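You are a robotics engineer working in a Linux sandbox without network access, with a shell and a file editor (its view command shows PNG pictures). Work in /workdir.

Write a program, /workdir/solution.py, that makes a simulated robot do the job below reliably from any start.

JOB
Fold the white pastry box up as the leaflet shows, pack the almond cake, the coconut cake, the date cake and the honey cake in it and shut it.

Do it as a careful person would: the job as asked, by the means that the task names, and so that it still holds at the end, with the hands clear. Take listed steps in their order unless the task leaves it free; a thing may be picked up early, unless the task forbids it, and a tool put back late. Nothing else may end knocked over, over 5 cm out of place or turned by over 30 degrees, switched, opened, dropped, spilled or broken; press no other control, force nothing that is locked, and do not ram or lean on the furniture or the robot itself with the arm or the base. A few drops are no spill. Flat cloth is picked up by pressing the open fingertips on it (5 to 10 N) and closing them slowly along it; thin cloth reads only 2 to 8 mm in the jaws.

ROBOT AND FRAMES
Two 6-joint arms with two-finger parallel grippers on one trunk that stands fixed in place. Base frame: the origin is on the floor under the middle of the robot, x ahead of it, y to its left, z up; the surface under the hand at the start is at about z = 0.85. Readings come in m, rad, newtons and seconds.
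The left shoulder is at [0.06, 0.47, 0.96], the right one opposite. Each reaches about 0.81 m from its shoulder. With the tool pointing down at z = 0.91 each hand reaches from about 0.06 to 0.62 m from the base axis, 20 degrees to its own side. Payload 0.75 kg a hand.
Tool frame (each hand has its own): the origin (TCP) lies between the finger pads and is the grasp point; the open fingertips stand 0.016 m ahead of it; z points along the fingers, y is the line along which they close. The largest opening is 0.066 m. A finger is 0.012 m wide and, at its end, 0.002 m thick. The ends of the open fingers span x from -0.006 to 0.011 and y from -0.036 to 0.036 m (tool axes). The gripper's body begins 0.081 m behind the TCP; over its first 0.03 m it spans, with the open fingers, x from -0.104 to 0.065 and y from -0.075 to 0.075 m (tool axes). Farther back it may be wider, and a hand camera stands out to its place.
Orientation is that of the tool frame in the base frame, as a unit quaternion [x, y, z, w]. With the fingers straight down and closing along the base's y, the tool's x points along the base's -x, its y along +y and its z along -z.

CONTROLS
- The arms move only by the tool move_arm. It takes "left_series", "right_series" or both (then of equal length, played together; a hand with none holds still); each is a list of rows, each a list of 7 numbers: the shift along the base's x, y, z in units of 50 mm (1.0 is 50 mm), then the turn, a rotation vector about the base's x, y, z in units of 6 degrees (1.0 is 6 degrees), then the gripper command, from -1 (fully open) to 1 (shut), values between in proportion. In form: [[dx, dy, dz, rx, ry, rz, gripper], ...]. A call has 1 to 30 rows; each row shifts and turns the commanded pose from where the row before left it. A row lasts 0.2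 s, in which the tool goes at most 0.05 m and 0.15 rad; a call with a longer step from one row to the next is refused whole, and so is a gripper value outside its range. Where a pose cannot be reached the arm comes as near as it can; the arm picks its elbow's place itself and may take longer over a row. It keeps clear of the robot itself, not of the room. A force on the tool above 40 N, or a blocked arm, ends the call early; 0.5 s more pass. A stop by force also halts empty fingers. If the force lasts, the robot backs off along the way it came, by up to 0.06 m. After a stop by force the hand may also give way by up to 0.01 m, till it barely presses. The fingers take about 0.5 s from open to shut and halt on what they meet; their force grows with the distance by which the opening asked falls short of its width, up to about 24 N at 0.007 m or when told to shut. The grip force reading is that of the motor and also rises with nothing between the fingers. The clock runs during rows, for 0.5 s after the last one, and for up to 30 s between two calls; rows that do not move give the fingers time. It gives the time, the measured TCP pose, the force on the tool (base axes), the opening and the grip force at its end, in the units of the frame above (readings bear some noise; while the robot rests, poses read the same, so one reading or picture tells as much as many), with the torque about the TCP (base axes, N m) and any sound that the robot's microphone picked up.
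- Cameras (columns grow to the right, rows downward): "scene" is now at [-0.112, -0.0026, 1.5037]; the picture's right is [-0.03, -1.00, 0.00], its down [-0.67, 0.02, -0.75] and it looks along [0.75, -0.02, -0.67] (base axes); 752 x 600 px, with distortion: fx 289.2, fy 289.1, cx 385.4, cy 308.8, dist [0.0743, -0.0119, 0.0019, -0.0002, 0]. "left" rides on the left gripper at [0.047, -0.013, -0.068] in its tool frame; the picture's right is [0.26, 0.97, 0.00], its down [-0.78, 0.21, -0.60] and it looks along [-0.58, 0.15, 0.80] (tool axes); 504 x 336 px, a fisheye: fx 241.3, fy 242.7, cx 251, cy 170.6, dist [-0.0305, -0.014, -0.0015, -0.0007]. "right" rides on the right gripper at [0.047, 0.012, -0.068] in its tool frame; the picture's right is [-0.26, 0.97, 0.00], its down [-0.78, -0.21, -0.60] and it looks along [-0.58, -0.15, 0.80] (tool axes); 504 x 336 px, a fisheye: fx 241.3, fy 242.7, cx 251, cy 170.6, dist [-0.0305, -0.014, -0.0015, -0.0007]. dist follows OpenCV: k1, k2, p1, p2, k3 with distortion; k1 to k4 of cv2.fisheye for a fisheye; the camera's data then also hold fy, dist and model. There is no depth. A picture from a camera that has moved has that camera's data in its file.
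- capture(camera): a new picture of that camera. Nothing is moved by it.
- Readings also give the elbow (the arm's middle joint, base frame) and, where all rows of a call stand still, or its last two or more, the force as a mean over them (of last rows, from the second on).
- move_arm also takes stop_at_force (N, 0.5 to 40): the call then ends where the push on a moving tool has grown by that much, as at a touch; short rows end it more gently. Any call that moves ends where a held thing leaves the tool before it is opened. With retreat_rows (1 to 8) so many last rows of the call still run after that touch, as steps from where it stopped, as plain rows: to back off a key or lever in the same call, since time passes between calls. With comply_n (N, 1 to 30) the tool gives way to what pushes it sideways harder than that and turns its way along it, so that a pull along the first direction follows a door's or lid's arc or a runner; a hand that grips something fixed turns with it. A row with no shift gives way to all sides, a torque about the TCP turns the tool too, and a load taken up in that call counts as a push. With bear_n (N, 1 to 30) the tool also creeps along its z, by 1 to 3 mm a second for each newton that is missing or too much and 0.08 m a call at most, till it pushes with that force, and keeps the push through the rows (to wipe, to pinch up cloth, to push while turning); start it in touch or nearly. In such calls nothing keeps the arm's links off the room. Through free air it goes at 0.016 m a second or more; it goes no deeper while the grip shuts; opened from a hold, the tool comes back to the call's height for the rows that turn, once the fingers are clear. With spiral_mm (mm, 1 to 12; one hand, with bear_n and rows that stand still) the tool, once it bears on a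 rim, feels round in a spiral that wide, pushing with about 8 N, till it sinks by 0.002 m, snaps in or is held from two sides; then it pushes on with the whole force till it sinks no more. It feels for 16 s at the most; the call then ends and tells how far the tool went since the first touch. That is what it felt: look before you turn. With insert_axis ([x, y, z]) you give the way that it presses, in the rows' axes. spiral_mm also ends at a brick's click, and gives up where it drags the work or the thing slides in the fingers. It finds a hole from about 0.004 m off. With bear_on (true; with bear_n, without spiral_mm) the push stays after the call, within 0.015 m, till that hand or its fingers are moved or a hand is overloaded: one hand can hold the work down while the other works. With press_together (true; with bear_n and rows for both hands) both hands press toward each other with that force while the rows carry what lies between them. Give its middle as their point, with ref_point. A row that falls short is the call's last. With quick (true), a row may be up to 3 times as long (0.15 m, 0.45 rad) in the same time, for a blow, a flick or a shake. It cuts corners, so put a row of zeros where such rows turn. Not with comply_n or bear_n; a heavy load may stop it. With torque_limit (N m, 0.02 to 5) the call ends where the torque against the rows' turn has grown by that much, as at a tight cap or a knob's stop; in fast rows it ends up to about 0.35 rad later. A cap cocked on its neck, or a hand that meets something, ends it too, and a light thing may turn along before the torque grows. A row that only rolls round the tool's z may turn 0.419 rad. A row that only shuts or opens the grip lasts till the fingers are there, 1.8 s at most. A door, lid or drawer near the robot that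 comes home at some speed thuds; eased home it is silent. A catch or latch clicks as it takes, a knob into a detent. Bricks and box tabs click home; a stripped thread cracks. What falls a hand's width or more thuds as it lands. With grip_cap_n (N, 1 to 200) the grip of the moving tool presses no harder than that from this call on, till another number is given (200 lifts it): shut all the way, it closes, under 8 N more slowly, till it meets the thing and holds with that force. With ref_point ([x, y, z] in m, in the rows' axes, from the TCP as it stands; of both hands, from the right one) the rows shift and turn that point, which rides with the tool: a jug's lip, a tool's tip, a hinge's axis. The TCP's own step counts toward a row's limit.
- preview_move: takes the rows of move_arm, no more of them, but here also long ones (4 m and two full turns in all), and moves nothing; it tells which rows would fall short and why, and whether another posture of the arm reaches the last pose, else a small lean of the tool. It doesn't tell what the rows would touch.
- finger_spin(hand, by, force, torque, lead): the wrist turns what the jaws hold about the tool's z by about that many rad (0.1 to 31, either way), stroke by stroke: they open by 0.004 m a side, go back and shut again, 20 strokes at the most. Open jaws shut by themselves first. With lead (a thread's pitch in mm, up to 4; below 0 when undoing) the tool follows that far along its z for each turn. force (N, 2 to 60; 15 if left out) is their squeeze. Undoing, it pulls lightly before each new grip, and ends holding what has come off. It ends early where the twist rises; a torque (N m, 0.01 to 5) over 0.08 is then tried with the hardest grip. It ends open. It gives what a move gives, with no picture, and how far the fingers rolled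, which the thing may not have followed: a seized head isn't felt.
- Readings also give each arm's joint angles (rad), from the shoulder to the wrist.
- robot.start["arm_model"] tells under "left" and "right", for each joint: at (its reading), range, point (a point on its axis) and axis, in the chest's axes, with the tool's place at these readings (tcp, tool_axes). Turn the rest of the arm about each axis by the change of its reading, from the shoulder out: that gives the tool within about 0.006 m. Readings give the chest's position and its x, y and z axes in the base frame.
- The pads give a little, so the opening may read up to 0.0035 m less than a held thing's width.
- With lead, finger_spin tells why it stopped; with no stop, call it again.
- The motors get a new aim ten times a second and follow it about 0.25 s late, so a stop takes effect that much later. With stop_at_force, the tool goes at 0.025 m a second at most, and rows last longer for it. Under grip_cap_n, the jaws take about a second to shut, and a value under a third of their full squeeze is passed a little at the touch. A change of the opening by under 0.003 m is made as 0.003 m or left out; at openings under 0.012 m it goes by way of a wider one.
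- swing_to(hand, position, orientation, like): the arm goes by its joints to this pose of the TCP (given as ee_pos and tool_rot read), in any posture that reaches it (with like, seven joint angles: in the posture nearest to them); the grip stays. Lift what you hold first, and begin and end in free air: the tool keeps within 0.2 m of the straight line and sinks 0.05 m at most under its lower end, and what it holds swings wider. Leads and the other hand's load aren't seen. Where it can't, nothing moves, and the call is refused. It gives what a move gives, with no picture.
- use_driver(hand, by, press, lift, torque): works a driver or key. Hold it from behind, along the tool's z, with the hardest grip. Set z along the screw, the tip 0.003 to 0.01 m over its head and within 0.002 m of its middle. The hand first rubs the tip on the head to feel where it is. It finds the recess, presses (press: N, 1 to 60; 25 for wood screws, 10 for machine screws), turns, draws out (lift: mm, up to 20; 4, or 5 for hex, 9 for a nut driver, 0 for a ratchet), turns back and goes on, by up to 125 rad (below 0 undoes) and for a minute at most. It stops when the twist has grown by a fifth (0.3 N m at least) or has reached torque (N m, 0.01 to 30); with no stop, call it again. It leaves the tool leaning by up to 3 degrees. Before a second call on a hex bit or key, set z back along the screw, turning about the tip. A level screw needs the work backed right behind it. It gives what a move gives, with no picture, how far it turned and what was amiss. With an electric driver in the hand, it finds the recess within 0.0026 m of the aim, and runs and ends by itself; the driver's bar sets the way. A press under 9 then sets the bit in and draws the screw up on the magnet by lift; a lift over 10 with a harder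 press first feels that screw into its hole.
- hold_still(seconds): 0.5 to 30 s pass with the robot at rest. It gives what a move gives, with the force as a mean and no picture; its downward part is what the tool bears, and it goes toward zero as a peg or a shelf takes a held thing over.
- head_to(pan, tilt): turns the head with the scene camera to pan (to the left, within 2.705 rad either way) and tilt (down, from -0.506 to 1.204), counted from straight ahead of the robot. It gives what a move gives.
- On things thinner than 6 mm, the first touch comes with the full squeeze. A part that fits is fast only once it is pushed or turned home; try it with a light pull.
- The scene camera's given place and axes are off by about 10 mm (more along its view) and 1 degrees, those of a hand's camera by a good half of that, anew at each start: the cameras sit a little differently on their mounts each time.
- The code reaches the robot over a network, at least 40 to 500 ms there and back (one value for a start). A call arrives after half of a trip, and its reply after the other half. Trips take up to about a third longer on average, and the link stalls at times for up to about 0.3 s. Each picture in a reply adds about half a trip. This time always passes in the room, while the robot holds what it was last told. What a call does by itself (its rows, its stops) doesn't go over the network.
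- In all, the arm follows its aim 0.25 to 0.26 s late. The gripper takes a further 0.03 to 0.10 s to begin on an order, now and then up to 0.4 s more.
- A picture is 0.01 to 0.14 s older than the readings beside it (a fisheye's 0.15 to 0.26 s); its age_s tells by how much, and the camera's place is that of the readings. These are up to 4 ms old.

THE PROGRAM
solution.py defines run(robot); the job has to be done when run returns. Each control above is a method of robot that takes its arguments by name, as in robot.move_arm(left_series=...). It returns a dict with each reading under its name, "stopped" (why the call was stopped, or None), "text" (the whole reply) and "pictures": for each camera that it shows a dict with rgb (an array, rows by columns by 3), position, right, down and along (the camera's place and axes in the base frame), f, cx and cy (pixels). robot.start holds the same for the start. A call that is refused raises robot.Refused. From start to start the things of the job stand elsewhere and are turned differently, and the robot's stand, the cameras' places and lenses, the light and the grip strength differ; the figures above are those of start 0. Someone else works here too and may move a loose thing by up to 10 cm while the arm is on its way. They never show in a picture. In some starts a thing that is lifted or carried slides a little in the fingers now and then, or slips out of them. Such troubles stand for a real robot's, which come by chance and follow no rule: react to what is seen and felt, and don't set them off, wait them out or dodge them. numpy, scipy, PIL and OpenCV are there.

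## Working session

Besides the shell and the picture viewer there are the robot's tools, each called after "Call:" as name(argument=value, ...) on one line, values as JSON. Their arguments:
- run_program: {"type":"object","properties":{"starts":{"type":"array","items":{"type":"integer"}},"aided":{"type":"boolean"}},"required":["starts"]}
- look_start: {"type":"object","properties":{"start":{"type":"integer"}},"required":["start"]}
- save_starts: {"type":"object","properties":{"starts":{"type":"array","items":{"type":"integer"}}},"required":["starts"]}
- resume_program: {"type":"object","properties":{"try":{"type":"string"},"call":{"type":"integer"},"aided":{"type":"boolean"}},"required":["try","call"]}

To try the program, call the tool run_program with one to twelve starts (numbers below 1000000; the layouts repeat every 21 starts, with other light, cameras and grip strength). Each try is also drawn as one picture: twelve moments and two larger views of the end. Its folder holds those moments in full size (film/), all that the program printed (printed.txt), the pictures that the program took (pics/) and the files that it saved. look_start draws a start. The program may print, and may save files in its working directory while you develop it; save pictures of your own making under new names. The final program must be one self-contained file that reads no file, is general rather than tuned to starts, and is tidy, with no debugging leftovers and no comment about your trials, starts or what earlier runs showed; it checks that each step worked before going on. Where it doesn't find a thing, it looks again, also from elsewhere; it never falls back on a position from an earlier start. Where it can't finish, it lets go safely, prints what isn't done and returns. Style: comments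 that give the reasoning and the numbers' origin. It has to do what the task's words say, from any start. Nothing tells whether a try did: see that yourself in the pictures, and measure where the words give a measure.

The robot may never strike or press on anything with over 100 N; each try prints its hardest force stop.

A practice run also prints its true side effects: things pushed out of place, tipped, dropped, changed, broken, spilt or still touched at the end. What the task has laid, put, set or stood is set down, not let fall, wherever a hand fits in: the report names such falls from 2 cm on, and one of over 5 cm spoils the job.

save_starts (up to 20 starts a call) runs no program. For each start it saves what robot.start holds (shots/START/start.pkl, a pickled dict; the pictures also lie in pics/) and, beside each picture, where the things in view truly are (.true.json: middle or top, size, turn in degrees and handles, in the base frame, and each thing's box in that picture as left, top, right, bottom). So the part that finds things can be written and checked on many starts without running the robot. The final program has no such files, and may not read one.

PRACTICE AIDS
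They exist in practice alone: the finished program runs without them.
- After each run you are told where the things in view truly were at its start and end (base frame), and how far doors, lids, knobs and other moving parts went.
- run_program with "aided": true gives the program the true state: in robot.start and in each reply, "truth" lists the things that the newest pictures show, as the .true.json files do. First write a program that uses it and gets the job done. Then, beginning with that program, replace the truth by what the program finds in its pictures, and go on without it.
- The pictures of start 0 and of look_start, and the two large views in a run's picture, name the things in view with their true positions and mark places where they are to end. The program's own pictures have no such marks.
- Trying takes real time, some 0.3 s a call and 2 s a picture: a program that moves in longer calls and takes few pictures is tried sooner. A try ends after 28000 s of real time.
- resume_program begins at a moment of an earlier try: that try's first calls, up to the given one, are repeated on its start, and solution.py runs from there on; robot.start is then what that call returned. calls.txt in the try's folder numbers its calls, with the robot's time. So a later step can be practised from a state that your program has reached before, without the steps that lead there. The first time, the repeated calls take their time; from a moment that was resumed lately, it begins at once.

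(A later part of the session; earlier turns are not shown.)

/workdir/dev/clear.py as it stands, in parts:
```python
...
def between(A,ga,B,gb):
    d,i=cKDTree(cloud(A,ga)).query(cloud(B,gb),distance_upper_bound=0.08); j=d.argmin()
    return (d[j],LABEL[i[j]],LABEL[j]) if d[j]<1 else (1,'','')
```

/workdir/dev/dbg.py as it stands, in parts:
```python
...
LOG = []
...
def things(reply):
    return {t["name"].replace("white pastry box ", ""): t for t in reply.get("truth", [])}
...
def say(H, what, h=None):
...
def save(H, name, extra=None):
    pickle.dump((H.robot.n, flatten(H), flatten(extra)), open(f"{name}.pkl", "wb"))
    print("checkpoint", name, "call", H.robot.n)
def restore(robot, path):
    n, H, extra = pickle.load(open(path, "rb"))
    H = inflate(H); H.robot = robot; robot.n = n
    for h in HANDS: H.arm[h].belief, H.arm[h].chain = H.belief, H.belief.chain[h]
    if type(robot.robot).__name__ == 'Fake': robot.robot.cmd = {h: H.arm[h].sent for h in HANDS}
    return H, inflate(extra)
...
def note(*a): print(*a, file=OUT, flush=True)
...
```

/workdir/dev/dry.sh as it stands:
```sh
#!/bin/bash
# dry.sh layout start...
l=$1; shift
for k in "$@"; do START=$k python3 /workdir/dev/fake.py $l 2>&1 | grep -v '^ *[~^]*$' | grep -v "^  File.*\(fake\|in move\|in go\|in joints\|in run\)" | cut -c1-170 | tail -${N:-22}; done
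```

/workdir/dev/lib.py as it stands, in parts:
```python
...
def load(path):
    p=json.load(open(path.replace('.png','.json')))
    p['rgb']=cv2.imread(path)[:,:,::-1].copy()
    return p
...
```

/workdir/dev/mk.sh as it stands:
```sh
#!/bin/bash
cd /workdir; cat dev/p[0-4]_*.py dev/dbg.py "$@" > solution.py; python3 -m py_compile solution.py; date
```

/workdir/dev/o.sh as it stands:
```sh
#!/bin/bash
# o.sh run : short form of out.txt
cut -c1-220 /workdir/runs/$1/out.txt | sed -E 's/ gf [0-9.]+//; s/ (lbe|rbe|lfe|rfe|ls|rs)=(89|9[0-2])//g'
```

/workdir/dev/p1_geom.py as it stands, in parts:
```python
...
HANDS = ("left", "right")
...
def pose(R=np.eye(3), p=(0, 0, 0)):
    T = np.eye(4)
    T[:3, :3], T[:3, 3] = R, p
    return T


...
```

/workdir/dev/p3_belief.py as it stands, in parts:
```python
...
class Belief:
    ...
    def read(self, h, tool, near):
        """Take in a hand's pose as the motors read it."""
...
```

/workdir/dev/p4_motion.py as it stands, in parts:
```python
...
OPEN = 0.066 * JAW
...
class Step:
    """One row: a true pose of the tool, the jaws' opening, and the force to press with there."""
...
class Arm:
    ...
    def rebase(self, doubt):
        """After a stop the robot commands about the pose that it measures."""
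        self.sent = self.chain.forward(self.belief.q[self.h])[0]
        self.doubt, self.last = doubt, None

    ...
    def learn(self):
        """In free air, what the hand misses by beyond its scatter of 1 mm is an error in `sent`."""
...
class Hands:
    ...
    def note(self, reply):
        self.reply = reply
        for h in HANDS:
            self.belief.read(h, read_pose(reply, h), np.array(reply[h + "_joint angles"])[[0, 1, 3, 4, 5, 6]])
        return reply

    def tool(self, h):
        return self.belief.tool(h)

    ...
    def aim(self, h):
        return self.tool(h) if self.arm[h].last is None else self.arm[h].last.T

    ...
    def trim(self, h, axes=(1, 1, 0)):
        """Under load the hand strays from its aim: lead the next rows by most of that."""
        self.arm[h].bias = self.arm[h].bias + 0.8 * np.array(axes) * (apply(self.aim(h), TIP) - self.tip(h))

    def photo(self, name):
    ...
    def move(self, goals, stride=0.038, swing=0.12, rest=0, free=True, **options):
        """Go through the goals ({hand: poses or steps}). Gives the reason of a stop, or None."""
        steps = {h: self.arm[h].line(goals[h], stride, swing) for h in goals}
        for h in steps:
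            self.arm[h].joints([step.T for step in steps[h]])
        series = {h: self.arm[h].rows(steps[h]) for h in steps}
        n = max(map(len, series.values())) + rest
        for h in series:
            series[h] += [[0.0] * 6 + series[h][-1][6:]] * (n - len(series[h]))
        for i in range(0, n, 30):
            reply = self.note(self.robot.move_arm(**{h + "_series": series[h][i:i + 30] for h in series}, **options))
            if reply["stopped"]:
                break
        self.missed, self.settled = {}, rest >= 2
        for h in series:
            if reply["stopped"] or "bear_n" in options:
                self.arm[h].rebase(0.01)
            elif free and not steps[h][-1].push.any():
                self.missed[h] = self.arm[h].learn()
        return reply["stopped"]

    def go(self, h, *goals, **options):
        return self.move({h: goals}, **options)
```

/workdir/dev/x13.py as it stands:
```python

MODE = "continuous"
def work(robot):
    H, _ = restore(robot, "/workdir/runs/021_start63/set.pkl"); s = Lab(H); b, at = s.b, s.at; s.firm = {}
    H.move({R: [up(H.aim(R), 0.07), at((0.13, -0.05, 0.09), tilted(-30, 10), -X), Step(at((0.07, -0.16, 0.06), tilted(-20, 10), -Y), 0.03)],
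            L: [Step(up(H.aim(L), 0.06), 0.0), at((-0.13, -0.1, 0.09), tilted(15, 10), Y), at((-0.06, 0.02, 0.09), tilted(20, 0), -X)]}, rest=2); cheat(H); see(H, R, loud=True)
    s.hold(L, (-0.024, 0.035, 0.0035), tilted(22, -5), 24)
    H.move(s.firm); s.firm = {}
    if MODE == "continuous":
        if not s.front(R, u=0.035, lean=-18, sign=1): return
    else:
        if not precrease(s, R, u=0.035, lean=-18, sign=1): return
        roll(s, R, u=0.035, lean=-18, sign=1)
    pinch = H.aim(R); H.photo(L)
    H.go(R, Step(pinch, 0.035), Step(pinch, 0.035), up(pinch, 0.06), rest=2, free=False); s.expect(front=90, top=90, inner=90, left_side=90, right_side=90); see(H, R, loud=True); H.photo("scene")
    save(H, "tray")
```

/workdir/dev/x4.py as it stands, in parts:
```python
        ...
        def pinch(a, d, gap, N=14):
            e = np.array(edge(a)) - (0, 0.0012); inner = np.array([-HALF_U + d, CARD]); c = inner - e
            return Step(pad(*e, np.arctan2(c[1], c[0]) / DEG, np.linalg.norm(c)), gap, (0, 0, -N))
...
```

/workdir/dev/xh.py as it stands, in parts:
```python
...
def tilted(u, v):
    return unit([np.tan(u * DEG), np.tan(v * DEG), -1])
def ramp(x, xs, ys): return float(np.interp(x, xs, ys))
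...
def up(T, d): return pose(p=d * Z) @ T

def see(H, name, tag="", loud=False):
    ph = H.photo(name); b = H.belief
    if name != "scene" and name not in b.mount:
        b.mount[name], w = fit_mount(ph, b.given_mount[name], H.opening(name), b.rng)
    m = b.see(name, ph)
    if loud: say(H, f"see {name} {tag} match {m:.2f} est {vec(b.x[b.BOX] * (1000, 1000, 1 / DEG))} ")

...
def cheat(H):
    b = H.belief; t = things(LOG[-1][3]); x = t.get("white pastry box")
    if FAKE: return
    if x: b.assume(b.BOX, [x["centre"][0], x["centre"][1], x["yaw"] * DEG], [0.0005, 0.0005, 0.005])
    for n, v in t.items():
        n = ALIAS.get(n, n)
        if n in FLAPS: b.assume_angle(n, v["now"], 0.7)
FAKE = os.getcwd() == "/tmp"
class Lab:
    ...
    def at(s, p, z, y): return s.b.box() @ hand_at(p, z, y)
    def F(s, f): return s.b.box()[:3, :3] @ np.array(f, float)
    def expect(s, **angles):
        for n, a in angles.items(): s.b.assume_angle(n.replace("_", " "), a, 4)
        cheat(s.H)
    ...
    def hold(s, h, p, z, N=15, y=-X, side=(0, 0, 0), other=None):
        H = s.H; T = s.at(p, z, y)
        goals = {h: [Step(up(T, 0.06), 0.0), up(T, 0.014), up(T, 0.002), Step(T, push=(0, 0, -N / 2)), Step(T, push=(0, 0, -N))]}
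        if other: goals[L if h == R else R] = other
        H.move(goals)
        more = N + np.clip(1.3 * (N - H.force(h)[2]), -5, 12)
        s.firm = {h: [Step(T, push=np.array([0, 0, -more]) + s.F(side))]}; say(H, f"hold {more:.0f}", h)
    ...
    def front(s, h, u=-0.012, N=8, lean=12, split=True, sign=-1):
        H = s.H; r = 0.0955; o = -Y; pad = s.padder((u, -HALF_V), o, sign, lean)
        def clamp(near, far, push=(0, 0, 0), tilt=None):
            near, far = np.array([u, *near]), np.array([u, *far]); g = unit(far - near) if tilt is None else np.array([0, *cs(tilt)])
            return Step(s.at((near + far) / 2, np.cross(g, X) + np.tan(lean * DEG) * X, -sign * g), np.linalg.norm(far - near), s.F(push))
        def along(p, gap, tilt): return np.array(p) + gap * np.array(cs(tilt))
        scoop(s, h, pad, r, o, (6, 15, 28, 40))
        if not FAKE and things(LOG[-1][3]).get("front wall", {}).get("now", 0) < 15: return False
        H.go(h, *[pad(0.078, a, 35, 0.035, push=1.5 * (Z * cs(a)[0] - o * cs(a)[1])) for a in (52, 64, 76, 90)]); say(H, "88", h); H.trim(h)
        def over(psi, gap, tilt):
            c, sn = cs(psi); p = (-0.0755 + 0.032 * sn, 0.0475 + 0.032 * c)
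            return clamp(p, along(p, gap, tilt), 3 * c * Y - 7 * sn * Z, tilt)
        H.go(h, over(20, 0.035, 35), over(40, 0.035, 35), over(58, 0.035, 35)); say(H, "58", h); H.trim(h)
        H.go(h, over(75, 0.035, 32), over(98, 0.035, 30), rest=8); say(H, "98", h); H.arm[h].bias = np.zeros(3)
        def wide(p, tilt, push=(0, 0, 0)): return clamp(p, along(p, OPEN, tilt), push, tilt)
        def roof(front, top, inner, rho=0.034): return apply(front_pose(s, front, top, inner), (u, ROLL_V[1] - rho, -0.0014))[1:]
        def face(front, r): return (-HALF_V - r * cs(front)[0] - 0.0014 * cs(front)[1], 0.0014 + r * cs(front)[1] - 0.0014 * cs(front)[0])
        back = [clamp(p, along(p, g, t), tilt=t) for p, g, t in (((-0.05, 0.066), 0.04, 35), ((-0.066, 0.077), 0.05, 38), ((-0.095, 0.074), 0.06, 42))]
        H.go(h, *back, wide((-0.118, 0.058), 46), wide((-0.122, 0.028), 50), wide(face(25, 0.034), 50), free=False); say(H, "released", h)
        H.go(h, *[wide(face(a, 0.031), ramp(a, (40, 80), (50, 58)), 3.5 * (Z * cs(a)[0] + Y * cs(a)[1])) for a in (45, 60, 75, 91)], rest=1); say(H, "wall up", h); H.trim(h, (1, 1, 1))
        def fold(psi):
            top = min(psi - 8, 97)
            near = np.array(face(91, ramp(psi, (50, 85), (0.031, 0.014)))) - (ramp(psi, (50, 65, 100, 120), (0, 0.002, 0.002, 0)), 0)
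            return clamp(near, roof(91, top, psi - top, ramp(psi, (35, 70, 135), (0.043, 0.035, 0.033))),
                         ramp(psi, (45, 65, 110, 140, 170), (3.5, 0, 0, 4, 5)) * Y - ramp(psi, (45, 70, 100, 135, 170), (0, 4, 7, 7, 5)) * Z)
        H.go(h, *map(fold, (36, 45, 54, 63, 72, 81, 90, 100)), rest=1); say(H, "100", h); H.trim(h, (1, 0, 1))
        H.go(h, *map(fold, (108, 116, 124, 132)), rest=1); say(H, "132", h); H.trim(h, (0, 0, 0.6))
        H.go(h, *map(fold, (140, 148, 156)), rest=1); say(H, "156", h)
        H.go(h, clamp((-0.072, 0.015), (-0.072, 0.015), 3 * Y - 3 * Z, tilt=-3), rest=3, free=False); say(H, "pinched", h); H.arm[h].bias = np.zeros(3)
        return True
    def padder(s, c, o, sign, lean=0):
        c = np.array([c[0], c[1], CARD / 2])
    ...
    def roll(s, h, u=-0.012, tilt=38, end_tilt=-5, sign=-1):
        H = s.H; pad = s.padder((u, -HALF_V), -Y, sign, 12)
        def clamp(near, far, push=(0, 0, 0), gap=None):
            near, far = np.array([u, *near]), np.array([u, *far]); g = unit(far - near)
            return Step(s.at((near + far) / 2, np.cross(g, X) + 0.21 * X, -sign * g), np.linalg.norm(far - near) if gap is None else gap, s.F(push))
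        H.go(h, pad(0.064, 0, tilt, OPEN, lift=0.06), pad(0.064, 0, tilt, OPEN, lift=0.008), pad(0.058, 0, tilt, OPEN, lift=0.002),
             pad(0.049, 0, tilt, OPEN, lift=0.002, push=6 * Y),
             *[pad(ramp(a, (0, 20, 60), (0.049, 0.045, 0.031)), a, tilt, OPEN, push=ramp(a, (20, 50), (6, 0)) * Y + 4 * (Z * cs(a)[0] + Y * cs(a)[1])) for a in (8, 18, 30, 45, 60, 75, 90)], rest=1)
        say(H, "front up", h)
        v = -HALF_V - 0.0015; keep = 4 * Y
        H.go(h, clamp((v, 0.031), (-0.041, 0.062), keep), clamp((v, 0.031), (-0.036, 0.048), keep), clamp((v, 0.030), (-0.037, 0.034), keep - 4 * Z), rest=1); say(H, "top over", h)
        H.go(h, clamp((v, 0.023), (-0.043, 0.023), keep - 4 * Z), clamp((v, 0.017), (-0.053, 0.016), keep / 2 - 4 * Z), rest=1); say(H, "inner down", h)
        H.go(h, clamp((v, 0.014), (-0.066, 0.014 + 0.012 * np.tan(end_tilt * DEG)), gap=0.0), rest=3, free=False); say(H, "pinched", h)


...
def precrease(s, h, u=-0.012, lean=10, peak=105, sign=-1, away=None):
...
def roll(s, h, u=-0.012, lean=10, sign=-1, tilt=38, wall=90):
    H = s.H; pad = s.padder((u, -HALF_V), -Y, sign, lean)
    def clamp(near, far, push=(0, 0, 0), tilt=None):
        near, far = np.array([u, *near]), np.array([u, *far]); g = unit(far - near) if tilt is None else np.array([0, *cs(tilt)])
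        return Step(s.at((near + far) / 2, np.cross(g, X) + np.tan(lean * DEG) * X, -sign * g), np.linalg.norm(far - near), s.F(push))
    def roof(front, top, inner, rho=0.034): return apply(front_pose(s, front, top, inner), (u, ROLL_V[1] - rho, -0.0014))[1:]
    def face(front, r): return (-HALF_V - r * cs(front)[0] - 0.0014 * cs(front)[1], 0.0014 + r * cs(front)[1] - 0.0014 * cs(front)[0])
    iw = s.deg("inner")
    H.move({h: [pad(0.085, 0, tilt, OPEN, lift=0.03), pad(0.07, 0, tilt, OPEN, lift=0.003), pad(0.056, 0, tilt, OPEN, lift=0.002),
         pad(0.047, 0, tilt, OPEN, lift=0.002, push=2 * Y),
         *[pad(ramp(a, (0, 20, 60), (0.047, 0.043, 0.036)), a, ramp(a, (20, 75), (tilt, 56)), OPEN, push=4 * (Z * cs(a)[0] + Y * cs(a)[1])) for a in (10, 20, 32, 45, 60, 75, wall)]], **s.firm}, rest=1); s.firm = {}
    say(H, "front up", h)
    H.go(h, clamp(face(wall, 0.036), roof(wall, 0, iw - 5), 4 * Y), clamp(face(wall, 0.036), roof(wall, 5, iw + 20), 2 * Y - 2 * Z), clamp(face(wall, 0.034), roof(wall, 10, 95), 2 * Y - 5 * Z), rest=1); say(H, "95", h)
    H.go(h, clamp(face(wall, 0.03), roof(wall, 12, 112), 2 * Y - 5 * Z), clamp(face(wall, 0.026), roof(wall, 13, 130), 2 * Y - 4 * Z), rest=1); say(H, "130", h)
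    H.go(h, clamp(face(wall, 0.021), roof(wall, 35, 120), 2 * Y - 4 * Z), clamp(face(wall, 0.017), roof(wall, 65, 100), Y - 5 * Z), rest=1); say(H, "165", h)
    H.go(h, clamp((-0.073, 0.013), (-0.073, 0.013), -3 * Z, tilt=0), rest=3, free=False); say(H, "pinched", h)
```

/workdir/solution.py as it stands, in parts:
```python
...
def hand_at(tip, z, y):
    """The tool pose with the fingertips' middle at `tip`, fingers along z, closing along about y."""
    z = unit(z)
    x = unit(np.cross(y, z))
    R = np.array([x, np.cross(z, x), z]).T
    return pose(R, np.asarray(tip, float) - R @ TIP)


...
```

Call:
resume_program(try="021_start63", call=52, aided=true)

```text
start 63: the program ran to its end; ended at 169 s after 19 calls; force stops 0; side effects: none; picture: runs/028_start63/film.png
truly, at the start (base frame, m): white pastry box middle [0.41, 0.189, 0.851], turned -94.0 degrees; almond cake middle [0.371, -0.217, 0.864], turned -14.0 degrees; white pastry box inside top [0.412, 0.189, 0.853], turned -94.0 degrees; coconut cake middle [0.443, -0.173, 0.864], turned -104.0 degrees; date cake middle [0.327, -0.145, 0.863], turned -104.0 degrees; honey cake middle [0.399, -0.101, 0.863], turned -14.0 degrees; white pastry box right front ear middle [0.301, 0.088, 0.851], turned to -0.0 degrees (shut 90.0, open 0.0); white pastry box front wall middle [0.311, 0.196, 0.851], turned to -0.0 degrees (shut 90.0, open 0.0); white pastry box wall top middle [0.285, 0.198, 0.851], turned to -0.0 degrees (shut 90.0, open 0.0); white pastry box inner wall middle [0.26, 0.2, 0.851], turned to -0.0 degrees (shut 90.0, open 0.0); white pastry box right side middle [0.402, 0.08, 0.851], turned to 0.0 degrees (shut 90.0, open 0.0); white pastry box left front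 ear middle [0.316, 0.305, 0.851], turned to -0.0 degrees (shut 90.0, open 0.0); white pastry box left side middle [0.418, 0.298, 0.851], turned to 0.0 degrees (shut 90.0, open 0.0); white pastry box right back ear middle [0.5, 0.073, 0.851], turned to 0.0 degrees (shut 90.0, open 0.0); white pastry box back wall middle [0.509, 0.182, 0.851], turned to -0.0 degrees (shut 90.0, open 0.0); cake salver middle [0.385, -0.159, 0.853], turned -59.0 degrees
truly, at the end (base frame, m): white pastry box middle [0.423, 0.097, 0.851], turned -94.0 degrees; almond cake middle [0.371, -0.217, 0.864], turned -14.0 degrees; white pastry box inside top [0.425, 0.097, 0.853], turned -94.0 degrees; coconut cake middle [0.443, -0.173, 0.864], turned -104.0 degrees; date cake middle [0.327, -0.145, 0.863], turned -104.0 degrees; honey cake middle [0.399, -0.101, 0.863], turned -14.0 degrees; white pastry box left back ear middle [0.5, 0.153, 0.874], turned to 91.9 degrees (shut 90.0, open 0.0); white pastry box inner wall middle [0.337, 0.104, 0.907], turned to 32.7 degrees (shut 90.0, open 0.0); white pastry box left side middle [0.43, 0.184, 0.874], turned to 90.3 degrees (shut 90.0, open 0.0); white pastry box back wall middle [0.522, 0.09, 0.852], turned to 0.0 degrees (shut 90.0, open 0.0); white pastry box wall top middle [0.319, 0.105, 0.89], turned to 55.6 degrees (shut 90.0, open 0.0); white pastry box right front ear middle [0.346, 0.046, 0.873], turned to 89.5 degrees (shut 90.0, open 0.0); white pastry box front wall middle [0.333, 0.104, 0.869], turned to 50.2 degrees (shut 90.0, open 0.0); white pastry box right back ear middle [0.491, 0.032, 0.873], turned to 91.8 degrees (shut 90.0, open 0.0); white pastry box right side middle [0.417, 0.012, 0.874], turned to 91.6 degrees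 (shut 90.0, open 0.0); white pastry box lid middle [0.616, 0.083, 0.852], turned to -0.0 degrees (shut 90.0, open 0.0)
truly, parts that move: white pastry box right front ear turns from 90 (shut) to 0 (open) degrees: -0 at the start, -0 to 90.8 on the way, 89.5 at the end; white pastry box front wall turns from 90 (shut) to 0 (open) degrees: -0 at the start, -0 to 90.6 on the way, 50.2 at the end; white pastry box wall top turns from 90 (shut) to 0 (open) degrees: -0 at the start, -0 to 97.9 on the way, 55.6 at the end; white pastry box inner wall turns from 90 (shut) to 0 (open) degrees: -0 at the start, -0 to 62.8 on the way, 32.7 at the end; white pastry box right side turns from 90 (shut) to 0 (open) degrees: 0 at the start, 0 to 91.9 on the way, 91.6 at the end; white pastry box left front ear turns from 90 (shut) to 0 (open) degrees: -0 at the start, -0 to 92 on the way, 89 at the end; white pastry box left side turns from 90 (shut) to 0 (open) degrees: 0 at the start, 0 to 90.3 on the way, 90.3 at the end; white pastry box right back ear turns from 90 (shut) to 0 (open) degrees: 0 at the start, 0 to 92.1 on the way, 91.8 at the end
checkpoint tray call 71
```

```bash
cd /workdir; dev/o.sh $(ls runs | tail -1) | tail -8
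```

```text
[61 t=151] 98 tip 37.4,-25.4,50.5 off 2.4,3.3,-1.3 F 8,-3,3 op 34.1 box 421,97,-92 fw=88 iw=12 wt=90 
[62 t=153] released tip 33.9,-83.2,45.9 off -1.1,2.7,5.2 F 3,-0,2 op 68.3 box 421,97,-92 fw=48 iw=4 wt=48 
[63 t=155] wall up tip 34.8,-58.8,63.4 off -0.2,0.5,2.0 F 9,-7,1 op 68.3 box 421,97,-92 fw=91 iw=4 wt=48 
[64 t=158] 100 tip 35.7,-58.5,26.6 off 0.7,-1.1,-1.5 F 5,-2,2 op 51.3 box 421,96,-92 fw=86 iw=10 wt=95 
[65 t=160] 132 tip 35.5,-59.3,21.9 off 0.0,-0.0,0.0 F -1,0,2 op 35.0 box 421,96,-92 fw=88 iw=32 wt=98 ['stopped in row 5 (right hand): the held thing left the tool; the comm
[66 t=162] 156 tip 41.0,-47.4,27.0 off 0.0,-0.0,-0.0 F -4,3,2 op 24.0 box 438,90,-92 tilt 1 fw=88 iw=50 wt=96 ['stopped in row 4 (right hand): the held thing left the tool; 
[67 t=165] pinched tip 40.5,-48.5,30.6 off 5.5,23.5,15.6 F 2,-0,1 op 17.0 box 439,90,-92 tilt 2 bw=2 fw=89 iw=63 wt=96 
[70 t=168] see right  match 0.58 est 423.0,97.1,-94.1  box 423,97,-94 fw=50 iw=33 wt=56 
```

```bash
cd /workdir; grep -h "132\|156" runs/028_start63/out.txt | cut -c1-400; python3 - <<'E'
import pickle
log=pickle.load(open('/workdir/runs/028_start63/log.pkl','rb'))
for n,a,k,r in log:
    if n in (64,65,66,67):
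        print(n,a,[round(x[6],2) for x in k['right_series']]); print('\n'.join(l for l in r['text'].split('\n') if not l.startswith(('left','chest','head','right_j','right_e','right_t'))))
E
```

```text
[65 t=160] 132 tip 35.5,-59.3,21.9 off 0.0,-0.0,0.0 F -1,0,2 op 35.0 gf 3.6 box 421,96,-92 fw=88 iw=32 lbe=92 lfe=90 ls=90 rbe=92 rfe=90 rs=92 wt=98 ['stopped in row 5 (right hand): the held thing left the tool; the comma']
[66 t=162] 156 tip 41.0,-47.4,27.0 off 0.0,-0.0,-0.0 F -4,3,2 op 24.0 gf 3.0 box 438,90,-92 tilt 1 fw=88 iw=50 lbe=92 lfe=90 ls=90 rbe=92 rfe=90 rs=92 wt=96 ['stopped in row 4 (right hand): the held thing left the tool; the comma']
64 move_arm [-0.83, -0.74, -0.7, -0.71, -0.7, -0.7, -0.63, -0.5, -0.5]
time: 157.7
right_ft_force: [-2.6, -5.4, 2.4]
right_moment: [0.05, -0.12, 0.06]
right_opening: 0.0496
right_finger_force: 1.3
right joints allow a turn about the tool's z of: [3.316, -2.793]
65 move_arm [-0.38, -0.25, -0.14, -0.02, -0.02]
time: 160.0
right_ft_force: [0.4, 0.6, 2.1]
right_moment: [0.01, -0.02, 0.0]
right_opening: 0.0338
right_finger_force: 3.6
right joints allow a turn about the tool's z of: [3.491, -2.443]
stopped in row 5 (right hand): the held thing left the tool; the commanded pose is now the measured one
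66 move_arm [0.09, 0.21, 0.33, 0.33]
time: 162.4
right_ft_force: [3.2, 4.2, 2.1]
right_moment: [-0.1, 0.01, -0.04]
right_opening: 0.0232
right_finger_force: 3.0
right joints allow a turn about the tool's z of: [3.665, -2.443]
stopped in row 4 (right hand): the held thing left the tool; the commanded pose is now the measured one
67 move_arm [1.0, 1.0, 1.0, 1.0]
time: 164.6
right_ft_force: [2.1, 1.0, 2.2]
right_mean force: [-0.34, -2.24, 1.09]
right_moment: [-0.36, -0.36, 0.02]
right_opening: 0.0164
right_finger_force: 26.1
right joints allow a turn about the tool's z of: [3.665, -2.269]
```

```bash
cd /workdir; python3 - <<'E'
import pickle
for run in ('027','028'):
  log=pickle.load(open(f'/workdir/runs/{run}_start63/log.pkl','rb'))
  for n,a,k,r in log:
    if n in range(63,69) and a=='move_arm':
        print(run,n,r['left_ee_pos'],r['left_ft_force'],r['right_opening'],r['right_finger_force'],[round((1-x[6])*33,1) for x in k['right_series']])
E
```

```text
027 63 [0.4636, 0.1285, 0.8721] [1.4, -0.7, 21.5] 0.066 0.1 [66.0, 66.0, 66.0, 66.0, 66.0]
027 64 [0.4641, 0.1285, 0.8723] [0.9, -1.3, 21.6] 0.045 0.4 [60.2, 57.1, 53.9, 50.4, 47.1, 45.1, 45.1, 43.4, 43.4]
027 65 [0.4641, 0.1285, 0.8723] [0.9, -0.2, 21.2] 0.036 0.4 [40.9, 38.4, 35.4, 35.4]
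027 66 [0.4642, 0.1286, 0.8722] [1.7, -0.5, 20.9] 0.026 8.6 [32.0, 28.3, 24.3, 24.3]
027 67 [0.4643, 0.1287, 0.8722] [1.6, -0.4, 20.7] 0.0201 17.3 [19.9, 15.0, 15.0]
027 68 [0.4643, 0.1287, 0.8722] [0.1, 0.4, 22.1] 0.0155 27.9 [0.0, 0.0, 0.0, 0.0, 0.0]
028 63 [0.4637, 0.1296, 0.8721] [1.2, -0.5, 20.3] 0.066 0.1 [66.0, 66.0, 66.0, 66.0, 66.0]
028 64 [0.464, 0.1296, 0.8721] [0.6, -0.6, 21.3] 0.0496 1.3 [60.3, 57.4, 56.1, 56.6, 56.2, 56.1, 53.8, 49.5, 49.5]
028 65 [0.4639, 0.1296, 0.8724] [-1.6, 0.5, 3.7] 0.0338 3.6 [45.4, 41.4, 37.5, 33.8, 33.8]
028 66 [0.4663, 0.1314, 0.8738] [-0.6, 0.9, -0.3] 0.0232 3.0 [30.0, 26.2, 22.2, 22.2]
028 67 [0.4664, 0.1317, 0.8745] [-2.0, 2.4, 1.9] 0.0164 26.1 [0.0, 0.0, 0.0, 0.0]
```

```bash
cd /workdir; python3 - <<'E'
s=open('dev/xh.py').read()
old=s[s.index('        H.go(h, *map(fold, (108, 116, 124, 132))'):s.index('        return True\n    def padder')]
new='''        pinch = clamp((-0.071, 0.013), (-0.071, 0.013), 4 * Y - 2 * Z, tilt=-5)
        H.go(h, *map(fold, (108, 116, 124, 132, 140, 148, 156)), pinch, rest=5, free=False); say(H, "pinched", h); H.arm[h].bias = np.zeros(3)
        if FAKE or things(LOG[-1][3])["inner wall"]["now"] < 75:
            H.go(h, Step(pinch.T, 0.0, s.F(10 * Y)), rest=3, free=False); say(H, "pushed in", h)
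            H.go(h, Step(pinch.T, 0.0, s.F(-6 * Y)), rest=3, free=False); say(H, "pulled out", h)
            H.go(h, Step(pinch.T, 0.0, s.F(8 * Z)), rest=3, free=False); say(H, "pulled up", h)
            H.go(h, Step(pinch.T, 0.0, s.F(-12 * Z)), rest=3, free=False); say(H, "pushed down", h)
'''
s=s.replace(old,new); open('dev/xh.py','w').write(s)
s=open('dev/p4_motion.py').read()
old=s[s.index('        for h in series:\n            if reply["stopped"] or'):s.index('        return reply["stopped"]')]
new='''        for h in HANDS:
            if reply["stopped"]:
                self.arm[h].rebase(0.01)
            elif free and h in steps and not steps[h][-1].push.any():
                self.missed[h] = self.arm[h].learn()
'''
s=s.replace(old,new); open('dev/p4_motion.py','w').write(s)
E
dev/mk.sh dev/xh.py dev/x13.py; FROM=runs/021_start63:52 dev/dry.sh 0 63
```

```text
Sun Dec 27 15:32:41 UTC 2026
call 65 line 896 go/front: row 7/8 hands 17 mm L bar R bar
call 66 line 898 go/front: row 1/1 hands 20 mm L bar R bar
call 67 line 899 go/front: row 1/1 hands 20 mm L bar R bar
call 68 line 900 go/front: row 1/1 hands 20 mm L bar R bar
call 69 line 901 go/front: row 1/1 hands 20 mm L bar R bar
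call 71 line 1032 go/work: row 1/4 hands 20 mm L bar R bar
checkpoint tray call 73
end: call 73 time 166
```

Call:
resume_program(try="021_start63", call=52, aided=true)

```text
start 63: the program ran to its end; ended at 173 s after 21 calls; force stops 0; side effects: cake box is still touched; picture: runs/029_start63/film.png
truly, at the start (base frame, m): white pastry box middle [0.41, 0.189, 0.851], turned -94.0 degrees; almond cake middle [0.371, -0.217, 0.864], turned -14.0 degrees; white pastry box inside top [0.412, 0.189, 0.853], turned -94.0 degrees; coconut cake middle [0.443, -0.173, 0.864], turned -104.0 degrees; date cake middle [0.327, -0.145, 0.863], turned -104.0 degrees; honey cake middle [0.399, -0.101, 0.863], turned -14.0 degrees; white pastry box right front ear middle [0.301, 0.088, 0.851], turned to -0.0 degrees (shut 90.0, open 0.0); white pastry box front wall middle [0.311, 0.196, 0.851], turned to -0.0 degrees (shut 90.0, open 0.0); white pastry box wall top middle [0.285, 0.198, 0.851], turned to -0.0 degrees (shut 90.0, open 0.0); white pastry box inner wall middle [0.26, 0.2, 0.851], turned to -0.0 degrees (shut 90.0, open 0.0); white pastry box right side middle [0.402, 0.08, 0.851], turned to 0.0 degrees (shut 90.0, open 0.0); white pastry box left front ear middle [0.316, 0.305, 0.851], turned to -0.0 degrees (shut 90.0, open 0.0); white pastry box left side middle [0.418, 0.298, 0.851], turned to 0.0 degrees (shut 90.0, open 0.0); white pastry box right back ear middle [0.5, 0.073, 0.851], turned to 0.0 degrees (shut 90.0, open 0.0); white pastry box back wall middle [0.509, 0.182, 0.851], turned to -0.0 degrees (shut 90.0, open 0.0); cake salver middle [0.385, -0.159, 0.853], turned -59.0 degrees
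truly, at the end (base frame, m): white pastry box middle [0.421, 0.096, 0.851], turned -92.0 degrees; almond cake middle [0.371, -0.217, 0.864], turned -14.0 degrees; white pastry box inside top [0.423, 0.096, 0.853], turned -92.0 degrees; coconut cake middle [0.443, -0.173, 0.864], turned -104.0 degrees; date cake middle [0.327, -0.145, 0.863], turned -104.0 degrees; honey cake middle [0.399, -0.101, 0.863], turned -14.0 degrees; white pastry box left back ear middle [0.495, 0.155, 0.874], turned to 92.2 degrees (shut 90.0, open 0.0); white pastry box inner wall middle [0.339, 0.099, 0.903], turned to 49.3 degrees (shut 90.0, open 0.0); white pastry box left side middle [0.424, 0.182, 0.874], turned to 90.1 degrees (shut 90.0, open 0.0); white pastry box back wall middle [0.52, 0.093, 0.852], turned to 0.3 degrees (shut 90.0, open 0.0); white pastry box right front ear middle [0.346, 0.041, 0.873], turned to 89.4 degrees (shut 90.0, open 0.0); white pastry box wall top middle [0.318, 0.099, 0.891], turned to 53.6 degrees (shut 90.0, open 0.0); white pastry box front wall middle [0.331, 0.099, 0.869], turned to 52.2 degrees (shut 90.0, open 0.0); white pastry box right back ear middle [0.492, 0.033, 0.873], turned to 92.0 degrees (shut 90.0, open 0.0); white pastry box right side middle [0.419, 0.01, 0.874], turned to 91.4 degrees (shut 90.0, open 0.0); white pastry box lid middle [0.614, 0.09, 0.852], turned to -0.3 degrees (shut 90.0, open 0.0)
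truly, parts that move: white pastry box right front ear turns from 90 (shut) to 0 (open) degrees: -0 at the start, -0 to 92.7 on the way, 89.4 at the end; white pastry box front wall turns from 90 (shut) to 0 (open) degrees: -0 at the start, -0 to 90.7 on the way, 52.2 at the end; white pastry box wall top turns from 90 (shut) to 0 (open) degrees: -0 at the start, -0 to 95.1 on the way, 53.6 at the end; white pastry box inner wall turns from 90 (shut) to 0 (open) degrees: -0 at the start, -0 to 89.3 on the way, 49.3 at the end; white pastry box right side turns from 90 (shut) to 0 (open) degrees: 0 at the start, 0 to 91.9 on the way, 91.4 at the end; white pastry box left front ear turns from 90 (shut) to 0 (open) degrees: -0 at the start, -0 to 92.4 on the way, 89.3 at the end; white pastry box left side turns from 90 (shut) to 0 (open) degrees: 0 at the start, 0 to 90.3 on the way, 90.1 at the end; white pastry box right back ear turns from 90 (shut) to 0 (open) degrees: 0 at the start, 0 to 92.1 on the way, 92 at the end
checkpoint tray call 73
```

```bash
cd /workdir; tail -8 runs/$(ls runs | tail -1)/out.txt | cut -c1-250
```

```text
[63 t=154] wall up tip 34.9,-58.9,63.3 off -0.1,0.4,1.9 F 7,-7,2 op 68.3 gf 1.3 box 420,96,-92 fw=90 iw=4 lbe=92 lfe=90 ls=90 rbe=92 rfe=91 rs=92 wt=47 
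[64 t=157] 100 tip 35.1,-58.4,26.3 off 0.1,-1.0,-1.9 F 5,-2,3 op 51.3 gf 1.2 box 421,96,-92 fw=87 iw=10 lbe=92 lfe=91 ls=90 rbe=92 rfe=91 rs=92 wt=95 
[65 t=161] pinched tip 35.1,-65.0,18.8 off 0.1,6.0,5.8 F 8,-8,3 op 20.2 gf 27.5 box 421,96,-92 fw=90 iw=69 lbe=92 lfe=90 ls=90 rbe=92 rfe=90 rs=92 wt=90 
[66 t=163] pushed in tip 34.9,-64.6,19.1 off -0.1,6.4,6.1 F -5,-6,2 op 20.2 gf 26.7 box 421,96,-92 fw=91 iw=70 lbe=92 lfe=92 ls=90 rbe=92 rfe=93 rs=92 wt=89 
[67 t=165] pulled out tip 34.8,-67.1,19.5 off -0.2,3.9,6.5 F -3,7,2 op 18.6 gf 22.8 box 421,96,-92 fw=88 iw=76 lbe=92 lfe=90 ls=90 rbe=92 rfe=90 rs=91 wt=87 
[68 t=166] pulled up tip 34.7,-66.7,20.0 off -0.3,4.3,7.0 F -6,4,-3 op 17.0 gf 18.5 box 421,96,-92 fw=90 iw=87 lbe=92 lfe=90 ls=90 rbe=92 rfe=90 rs=91 wt=78 
[69 t=168] pushed down tip 34.7,-66.6,19.7 off -0.3,4.4,6.7 F -7,4,13 op 16.7 gf 18.0 box 421,96,-92 fw=90 iw=89 lbe=92 lfe=90 ls=90 rbe=92 rfe=90 rs=91 wt=77 
[72 t=171] see right  match 0.72 est 421.0,96.0,-91.9  box 421,96,-92 fw=52 iw=49 lbe=92 lfe=89 ls=90 rbe=92 rfe=89 rs=91 wt=54 
```

```bash
cd /workdir; python3 - <<'E'
s=open('dev/xh.py').read()
old=s[s.index('    say(H, "front up", h)\n    H.go(h, clamp(face(wall, 0.036)'):]
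new='''    say(H, "front up", h); H.trim(h, (1, 1, 1))
    def fold(psi):
        top = ramp(psi, (55, 120, 152, 175), (8, 25, 27, 60))
        near = np.array(face(91, ramp(psi, (60, 100), (0.031, 0.018)))) - (ramp(psi, (60, 75, 105, 125), (0, 0.001, 0.001, 0)), 0)
        return clamp(near, roof(91, top, psi - top, ramp(psi, (50, 80, 135), (0.04, 0.035, 0.035))),
                     ramp(psi, (60, 90, 110, 140, 170), (3.5, 1, 1, 4, 5)) * Y - ramp(psi, (65, 100, 135, 170), (0, 5, 6, 3)) * Z)
    H.go(h, *map(fold, (55, 66, 77, 88, 99, 110)), rest=1); say(H, "110", h); H.trim(h, (1, 0, 1))
    pinch = clamp((-0.072, 0.016), (-0.072, 0.016), 4 * Y, tilt=-3)
    H.go(h, *map(fold, (118, 126, 134, 142, 150, 158, 166)), pinch, rest=5, free=False); say(H, "pinched", h); H.arm[h].bias = np.zeros(3)
    if "click" not in H.reply["text"]:
        H.go(h, Step(pinch.T, 0.0, s.F(4 * Y - 14 * Z)), rest=3, free=False); say(H, "pushed down", h)
        H.go(h, clamp((-0.072, 0.016), (-0.072, 0.016), 4 * Y - 8 * Z, tilt=-12), rest=3, free=False); say(H, "tilted", h)
'''
s=s.replace(old,new).replace("ramp(a, (0, 20, 60), (0.047, 0.043, 0.036))","ramp(a, (0, 20, 60), (0.047, 0.042, 0.031))"); open('dev/xh.py','w').write(s)
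s=open('dev/x13.py').read().replace('MODE = "continuous"','MODE = "fork"').replace("lean=-18, sign=1): return\n        roll","lean=-18, sign=1, peak=115): return\n        roll"); open('dev/x13.py','w').write(s)
E
dev/mk.sh dev/xh.py dev/x13.py; FROM=runs/021_start63:52 dev/dry.sh 0 63
```

```text
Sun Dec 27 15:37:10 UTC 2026
call 60 line 1036 precrease/work: row 17/18 hands 2 mm L bar R d405
Traceback (most recent call last):
  File "/workdir/solution.py", line 1036, in work
    if not precrease(s, R, u=0.035, lean=-18, sign=1, peak=115): return
  File "/workdir/solution.py", line 997, in precrease
    H.move({h: path, **(away or {})}, rest=1, free=False); say(H, "bent", h)
<run_path>.Trouble: the right hand does not reach [0.312 0.07  0.875]
```

```bash
cd /workdir; cat > dev/x13.py <<'E'

def work(robot):
    H, _ = restore(robot, "/workdir/runs/021_start63/set.pkl"); s = Lab(H); b, at = s.b, s.at; s.firm = {}
    if not precrease(s, L, u=-0.03, peak=112, away={R: [up(H.aim(R), 0.06), at((0.13, 0.0, 0.09), tilted(-30, 0), -X)]}): return
    H.move({R: [at((0.15, -0.1, 0.09), tilted(-30, 10), -X), Step(at((0.08, -0.17, 0.08), tilted(-20, 10), -Y), OPEN)],
            L: [Step(up(H.aim(L), 0.03), 0.0), at((-0.13, -0.06, 0.11), tilted(15, 0), Y), at((-0.06, 0.02, 0.09), tilted(20, 0), -X)]}, rest=2); cheat(H); see(H, R, loud=True)
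    s.hold(L, (-0.024, 0.035, 0.0035), tilted(22, -5), 24)
    H.move(s.firm); s.firm = {}
    save(H, "creased")
    roll(s, R, u=0.035, lean=-18, sign=1)
    pinch = H.aim(R); H.photo(L)
    H.go(R, Step(pinch, 0.035), Step(pinch, 0.035), up(pinch, 0.06), rest=2, free=False); s.expect(front=90, top=90, inner=90, left_side=90, right_side=90); see(H, R, loud=True); H.photo("scene")
    save(H, "tray")
E
dev/mk.sh dev/xh.py dev/x13.py; FROM=runs/021_start63:52 dev/dry.sh 0 63
```

```text
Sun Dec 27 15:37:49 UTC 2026
checkpoint creased call 61
call 64 line 1021 go/roll: row 7/9 hands 17 mm L bar R bar
call 65 line 1023 go/roll: row 1/1 hands 19 mm L bar R bar
call 66 line 1024 go/roll: row 1/2 hands 20 mm L bar R bar
call 68 line 1036 go/work: row 3/4 hands 19 mm L bar R bar
checkpoint tray call 70
end: call 70 time 165
```

Call:
resume_program(try="021_start63", call=52, aided=true)

```text
start 63: the program crashed; ended at 167 s after 15 calls; force stops 1, the hardest at 40 N; side effects: cake box is still touched; cake box front is still touched; cake box inner is still touched; picture: runs/030_start63/film.png
truly, at the start (base frame, m): white pastry box middle [0.41, 0.189, 0.851], turned -94.0 degrees; almond cake middle [0.371, -0.217, 0.864], turned -14.0 degrees; white pastry box inside top [0.412, 0.189, 0.853], turned -94.0 degrees; coconut cake middle [0.443, -0.173, 0.864], turned -104.0 degrees; date cake middle [0.327, -0.145, 0.863], turned -104.0 degrees; honey cake middle [0.399, -0.101, 0.863], turned -14.0 degrees; white pastry box right front ear middle [0.301, 0.088, 0.851], turned to -0.0 degrees (shut 90.0, open 0.0); white pastry box front wall middle [0.311, 0.196, 0.851], turned to -0.0 degrees (shut 90.0, open 0.0); white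 pastry box wall top middle [0.285, 0.198, 0.851], turned to -0.0 degrees (shut 90.0, open 0.0); white pastry box inner wall middle [0.26, 0.2, 0.851], turned to -0.0 degrees (shut 90.0, open 0.0); white pastry box right side middle [0.402, 0.08, 0.851], turned to 0.0 degrees (shut 90.0, open 0.0); white pastry box left front ear middle [0.316, 0.305, 0.851], turned to -0.0 degrees (shut 90.0, open 0.0); white pastry box left side middle [0.418, 0.298, 0.851], turned to 0.0 degrees (shut 90.0, open 0.0); white pastry box right back ear middle [0.5, 0.073, 0.851], turned to 0.0 degrees (shut 90.0, open 0.0); white pastry box back wall middle [0.509, 0.182, 0.851], turned to -0.0 degrees (shut 90.0, open 0.0); cake salver middle [0.385, -0.159, 0.853], turned -59.0 degrees
truly, at the end (base frame, m): white pastry box middle [0.441, 0.102, 0.858], turned -92.0 degrees; almond cake middle [0.371, -0.217, 0.864], turned -14.0 degrees; white pastry box inside top [0.442, 0.102, 0.859], turned -92.0 degrees; coconut cake middle [0.443, -0.173, 0.864], turned -104.0 degrees; date cake middle [0.327, -0.145, 0.863], turned -104.0 degrees; honey cake middle [0.399, -0.101, 0.863], turned -14.0 degrees; white pastry box right front ear middle [0.368, 0.047, 0.885], turned to 90.0 degrees (shut 90.0, open 0.0); white pastry box inner wall middle [0.373, 0.104, 0.889], turned to 120.5 degrees (shut 90.0, open 0.0); white pastry box front wall middle [0.366, 0.104, 0.886], turned to 90.6 degrees (shut 90.0, open 0.0); white pastry box wall top middle [0.372, 0.104, 0.91], turned to 58.9 degrees (shut 90.0, open 0.0); white pastry box left back ear middle [0.516, 0.16, 0.873], turned to 92.1 degrees (shut 90.0, open 0.0); white pastry box left side middle [0.445, 0.187, 0.88], turned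 to 91.6 degrees (shut 90.0, open 0.0); white pastry box back wall middle [0.54, 0.099, 0.851], turned to 4.6 degrees (shut 90.0, open 0.0); white pastry box right side middle [0.44, 0.016, 0.88], turned to 92.0 degrees (shut 90.0, open 0.0); white pastry box right back ear middle [0.513, 0.039, 0.873], turned to 91.9 degrees (shut 90.0, open 0.0); white pastry box lid middle [0.634, 0.096, 0.851], turned to -0.0 degrees (shut 90.0, open 0.0)
truly, parts that move: white pastry box right front ear turns from 90 (shut) to 0 (open) degrees: -0 at the start, -0 to 91.2 on the way, 90 at the end; white pastry box front wall turns from 90 (shut) to 0 (open) degrees: -0 at the start, -0 to 90.7 on the way, 90.6 at the end; white pastry box wall top turns from 90 (shut) to 0 (open) degrees: -0 at the start, -0 to 58.9 on the way, 58.9 at the end; white pastry box inner wall turns from 90 (shut) to 0 (open) degrees: -0 at the start, -0 to 125.4 on the way, 120.5 at the end; white pastry box right side turns from 90 (shut) to 0 (open) degrees: 0 at the start, 0 to 92 on the way, 92 at the end; white pastry box left front ear turns from 90 (shut) to 0 (open) degrees: -0 at the start, -0 to 97.2 on the way, 90 at the end; white pastry box left side turns from 90 (shut) to 0 (open) degrees: 0 at the start, 0 to 91.6 on the way, 91.6 at the end; white pastry box right back ear turns from 90 (shut) to 0 (open) degrees: 0 at the start, 0 to 92.1 on the way, 91.9 at the end
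checkpoint creased call 61
Traceback (most recent call last):
  File "solution.py", line 793, in run
    try: work(robot)
         ~~~~^^^^^^^
  File "solution.py", line 1036, in work
    H.go(R, Step(pinch, 0.035), Step(pinch, 0.035), up(pinch, 0.06), rest=2, free=False); s.expect(front=90, top=90, inner=90, left_side=90, right_side=90); see(H, R, loud=True); H.photo("scene")
    ~~~~^^^^^^^^^^^^^^^^^^^^^^^^^^^^^^^^^^^^^^^^^^^^^^^^^^^^^^^^^^^^^^^^^^^^^^^^^^^^^^^^
  File "solution.py", line 731, in go
    return self.move({h: goals}, **options)
           ~~~~~~~~~^^^^^^^^^^^^^^^^^^^^^^^
  File "solution.py", line 713, in move
    self.arm[h].joints([step.T for step in steps[h]])
    ~~~~~~~~~~~~~~~~~~^^^^^^^^^^^^^^^^^^^^^^^^^^^^^^^
  File "solution.py", line 622, in joints
    raise Trouble(f"the {self.h} hand does not reach {np.round(T[:3, 3], 3)}")
<run_path>.Trouble: the right hand does not reach [0.362 0.069 0.942]
```

```bash
cd /workdir; dev/o.sh $(ls runs | tail -1)
```

```text
[53 t=131] under tip -30.7,-151.6,13.8 off -0.7,0.6,0.4 F -5,-4,2 op 30.5 box 425,102,-92 iw=3 wt=14 
[54 t=133] scooped tip -27.5,-124.0,54.9 off 2.5,-2.0,-2.5 F -2,-5,-4 op 30.8 box 425,102,-92 fw=24 iw=9 wt=27 
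[55 t=135] forked tip -25.2,-126.8,43.9 off 0.0,0.0,0.0 F 1,0,-3 op 2.0 box 427,101,-93 fw=31 iw=5 wt=21 ['stopped in row 3 (right hand): the force on the tool passed its l
[56 t=139] bent tip -27.2,-113.2,27.0 off 2.8,9.3,14.3 F -3,-3,6 op 2.0 box 429,105,-91 tilt 1 fw=9 iw=77 lfe=97 wt=43 
[57 t=142] let go tip -25.8,-150.2,83.2 off 4.7,4.7,10.0 F -1,-0,-4 op 29.8 box 431,104,-91 fw=10 iw=39 wt=21 
[59 t=148] see right  match 0.56 est 431.0,104.0,-91.2  box 431,104,-91 fw=10 iw=39 wt=21 
[60 t=151] hold 30 tip -25.4,34.0,2.4 off -1.4,-1.0,-1.1 F 1,1,19 op 0.0 box 431,104,-91 fw=10 iw=39 wt=21 
[62 t=157] front up tip 33.2,-60.7,71.7 off -1.8,-1.3,9.5 F 4,-6,5 op 68.0 box 431,104,-91 fw=85 iw=39 wt=21 
[63 t=159] 110 tip 36.7,-57.3,24.9 off 1.7,1.8,-5.5 F 5,-3,2 op 44.3 box 432,104,-91 fw=91 iw=75 wt=42 
[64 t=162] pinched tip 36.7,-68.6,15.0 off 0.0,-0.0,0.0 F -7,5,5 op 15.4 box 432,104,-91 fw=90 iw=125 wt=43 ['stopped in row 8 (right hand): the held thing left the tool; th
[65 t=164] pushed down tip 38.3,-67.5,14.5 off 3.3,4.5,-1.5 F -6,0,5 op 9.3 box 435,103,-91 fw=91 iw=125 wt=53 
[66 t=166] tilted tip 39.2,-61.8,25.8 off 4.2,10.2,9.8 F 11,-10,-0 op 9.3 box 440,102,-92 tilt 5 bw=5 fw=91 iw=121 wt=59 
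```

```bash
cd /workdir; cat >> dev/dbg.py <<'E'

def adopt(robot, path, call, gaps):
    """A saved state, brought up to the resumed moment."""
    H, extra = restore(robot, path); robot.n = call
    H.note(robot.start); LOG.append((call, "start", {}, robot.start))
    for h, g in zip(HANDS, gaps):
        H.arm[h].rebase(0.01); H.arm[h].bias = np.zeros(3); H.arm[h].gap = g
        if type(robot.robot).__name__ == 'Fake': robot.robot.cmd[h] = H.arm[h].sent
    return H, extra
E
cat > dev/x13.py <<'E'

def work(robot):
    H, _ = adopt(robot, "/workdir/runs/030_start63/creased.pkl", 64, (0.0, 0.015)); s = Lab(H); b, at = s.b, s.at; s.firm = {}; cheat(H)
    pinch = H.tool(R); say(H, "begin", R)
    T = at((-0.035, -0.073, 0.049), tilted(28, -8), -X)
    H.move({R: [Step(pinch, 0.0, s.F(2 * Y - 4 * Z))], L: [up(H.tool(L), 0.03), pose(p=s.F((-0.01, 0.06, 0.03))) @ T, up(T, 0.015)]}, rest=2, free=False); say(H, "above", L); say(H, "pinch", R)
    H.trim(L); H.photo(L)
    for N in (8, 16, 24, 30):
        H.move({L: [Step(T, 0.0, -N * Z)], **({R: [Step(pinch, 0.0125, s.F(2 * Y - 4 * Z))]} if N == 24 else {})}, rest=2, free=False); say(H, f"press {N}", L); say(H, "pinch", R)
        if "click" in H.reply["text"]: break
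    H.photo(L)
    H.go(R, Step(pinch, 0.035), Step(pinch, 0.035), pose(p=s.F((0.02, 0, 0.045))) @ pinch, rest=2, free=False); say(H, "let go", R)
    H.go(L, up(T, 0.05), rest=3, free=False); say(H, "free", L); H.photo(L); H.photo(R); H.photo("scene")
    save(H, "tray")
E
dev/mk.sh dev/xh.py dev/x13.py; FROM=runs/030_start63:64 dev/dry.sh 0 63
```

```text
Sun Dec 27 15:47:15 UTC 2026
call 65 line 793 work/run: row 5/5 hands 2 mm L bar R d405
call 67 line 793 work/run: row 1/1 hands 4 mm L bar R d405
call 68 line 793 work/run: row 1/1 hands 4 mm L bar R d405
call 69 line 793 work/run: row 1/1 hands 1 mm L bar R d405
call 70 line 793 work/run: row 1/1 hands 3 mm L bar R d405
call 72 line 1045 go/work: row 1/4 hands 4 mm L bar R d405
call 73 line 1046 go/work: row 2/2 hands 12 mm L bar R d405
checkpoint tray call 76
end: call 76 time 174
```

```bash
cd /workdir; cat > /tmp/scan.py <<'E'
import sys,runpy,numpy as np,os
os.chdir('/tmp'); sys.path.insert(0,'/workdir/dev'); import clear
g=runpy.run_path('/workdir/solution.py'); hand_at,tilted,X,Y,Z=[g[k] for k in 'hand_at tilted X Y Z'.split()]
for ur,lean in((0.035,-18),(0.045,-20),(0.035,-10)):
  Rr=hand_at((ur,-0.072,0.016),tilted(lean,-3),-Y)
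  print('R',ur,lean)
  for u in(-0.035,-0.05,-0.065):
    print(u,[(tu,tv,round(clear.between(hand_at((u,-0.073,0.049),tilted(tu,tv),-X),0,Rr,0.01)[0]*1000)) for tu,tv in((20,0),(28,0),(35,0),(28,-20),(28,20),(20,-30),(20,30))])
E
python3 /tmp/scan.py
```

```text
R 0.035 -18
-0.035 [(20, 0, 3), (28, 0, 3), (35, 0, 3), (28, -20, 3), (28, 20, 3), (20, -30, 2), (20, 30, 3)]
-0.05 [(20, 0, 3), (28, 0, 4), (35, 0, 16), (28, -20, 3), (28, 20, 4), (20, -30, 3), (20, 30, 3)]
-0.065 [(20, 0, 4), (28, 0, 15), (35, 0, 30), (28, -20, 11), (28, 20, 13), (20, -30, 2), (20, 30, 7)]
R 0.045 -20
-0.035 [(20, 0, 2), (28, 0, 5), (35, 0, 15), (28, -20, 2), (28, 20, 4), (20, -30, 2), (20, 30, 4)]
-0.05 [(20, 0, 3), (28, 0, 15), (35, 0, 29), (28, -20, 11), (28, 20, 12), (20, -30, 1), (20, 30, 6)]
-0.065 [(20, 0, 12), (28, 0, 29), (35, 0, 44), (28, -20, 25), (28, 20, 26), (20, -30, 7), (20, 30, 11)]
R 0.035 -10
-0.035 [(20, 0, 0), (28, 0, 2), (35, 0, 4), (28, -20, 1), (28, 20, 1), (20, -30, 2), (20, 30, 2)]
-0.05 [(20, 0, 2), (28, 0, 3), (35, 0, 4), (28, -20, 1), (28, 20, 1), (20, -30, 3), (20, 30, 3)]
-0.065 [(20, 0, 2), (28, 0, 3), (35, 0, 12), (28, -20, 2), (28, 20, 0), (20, -30, 2), (20, 30, 5)]
```

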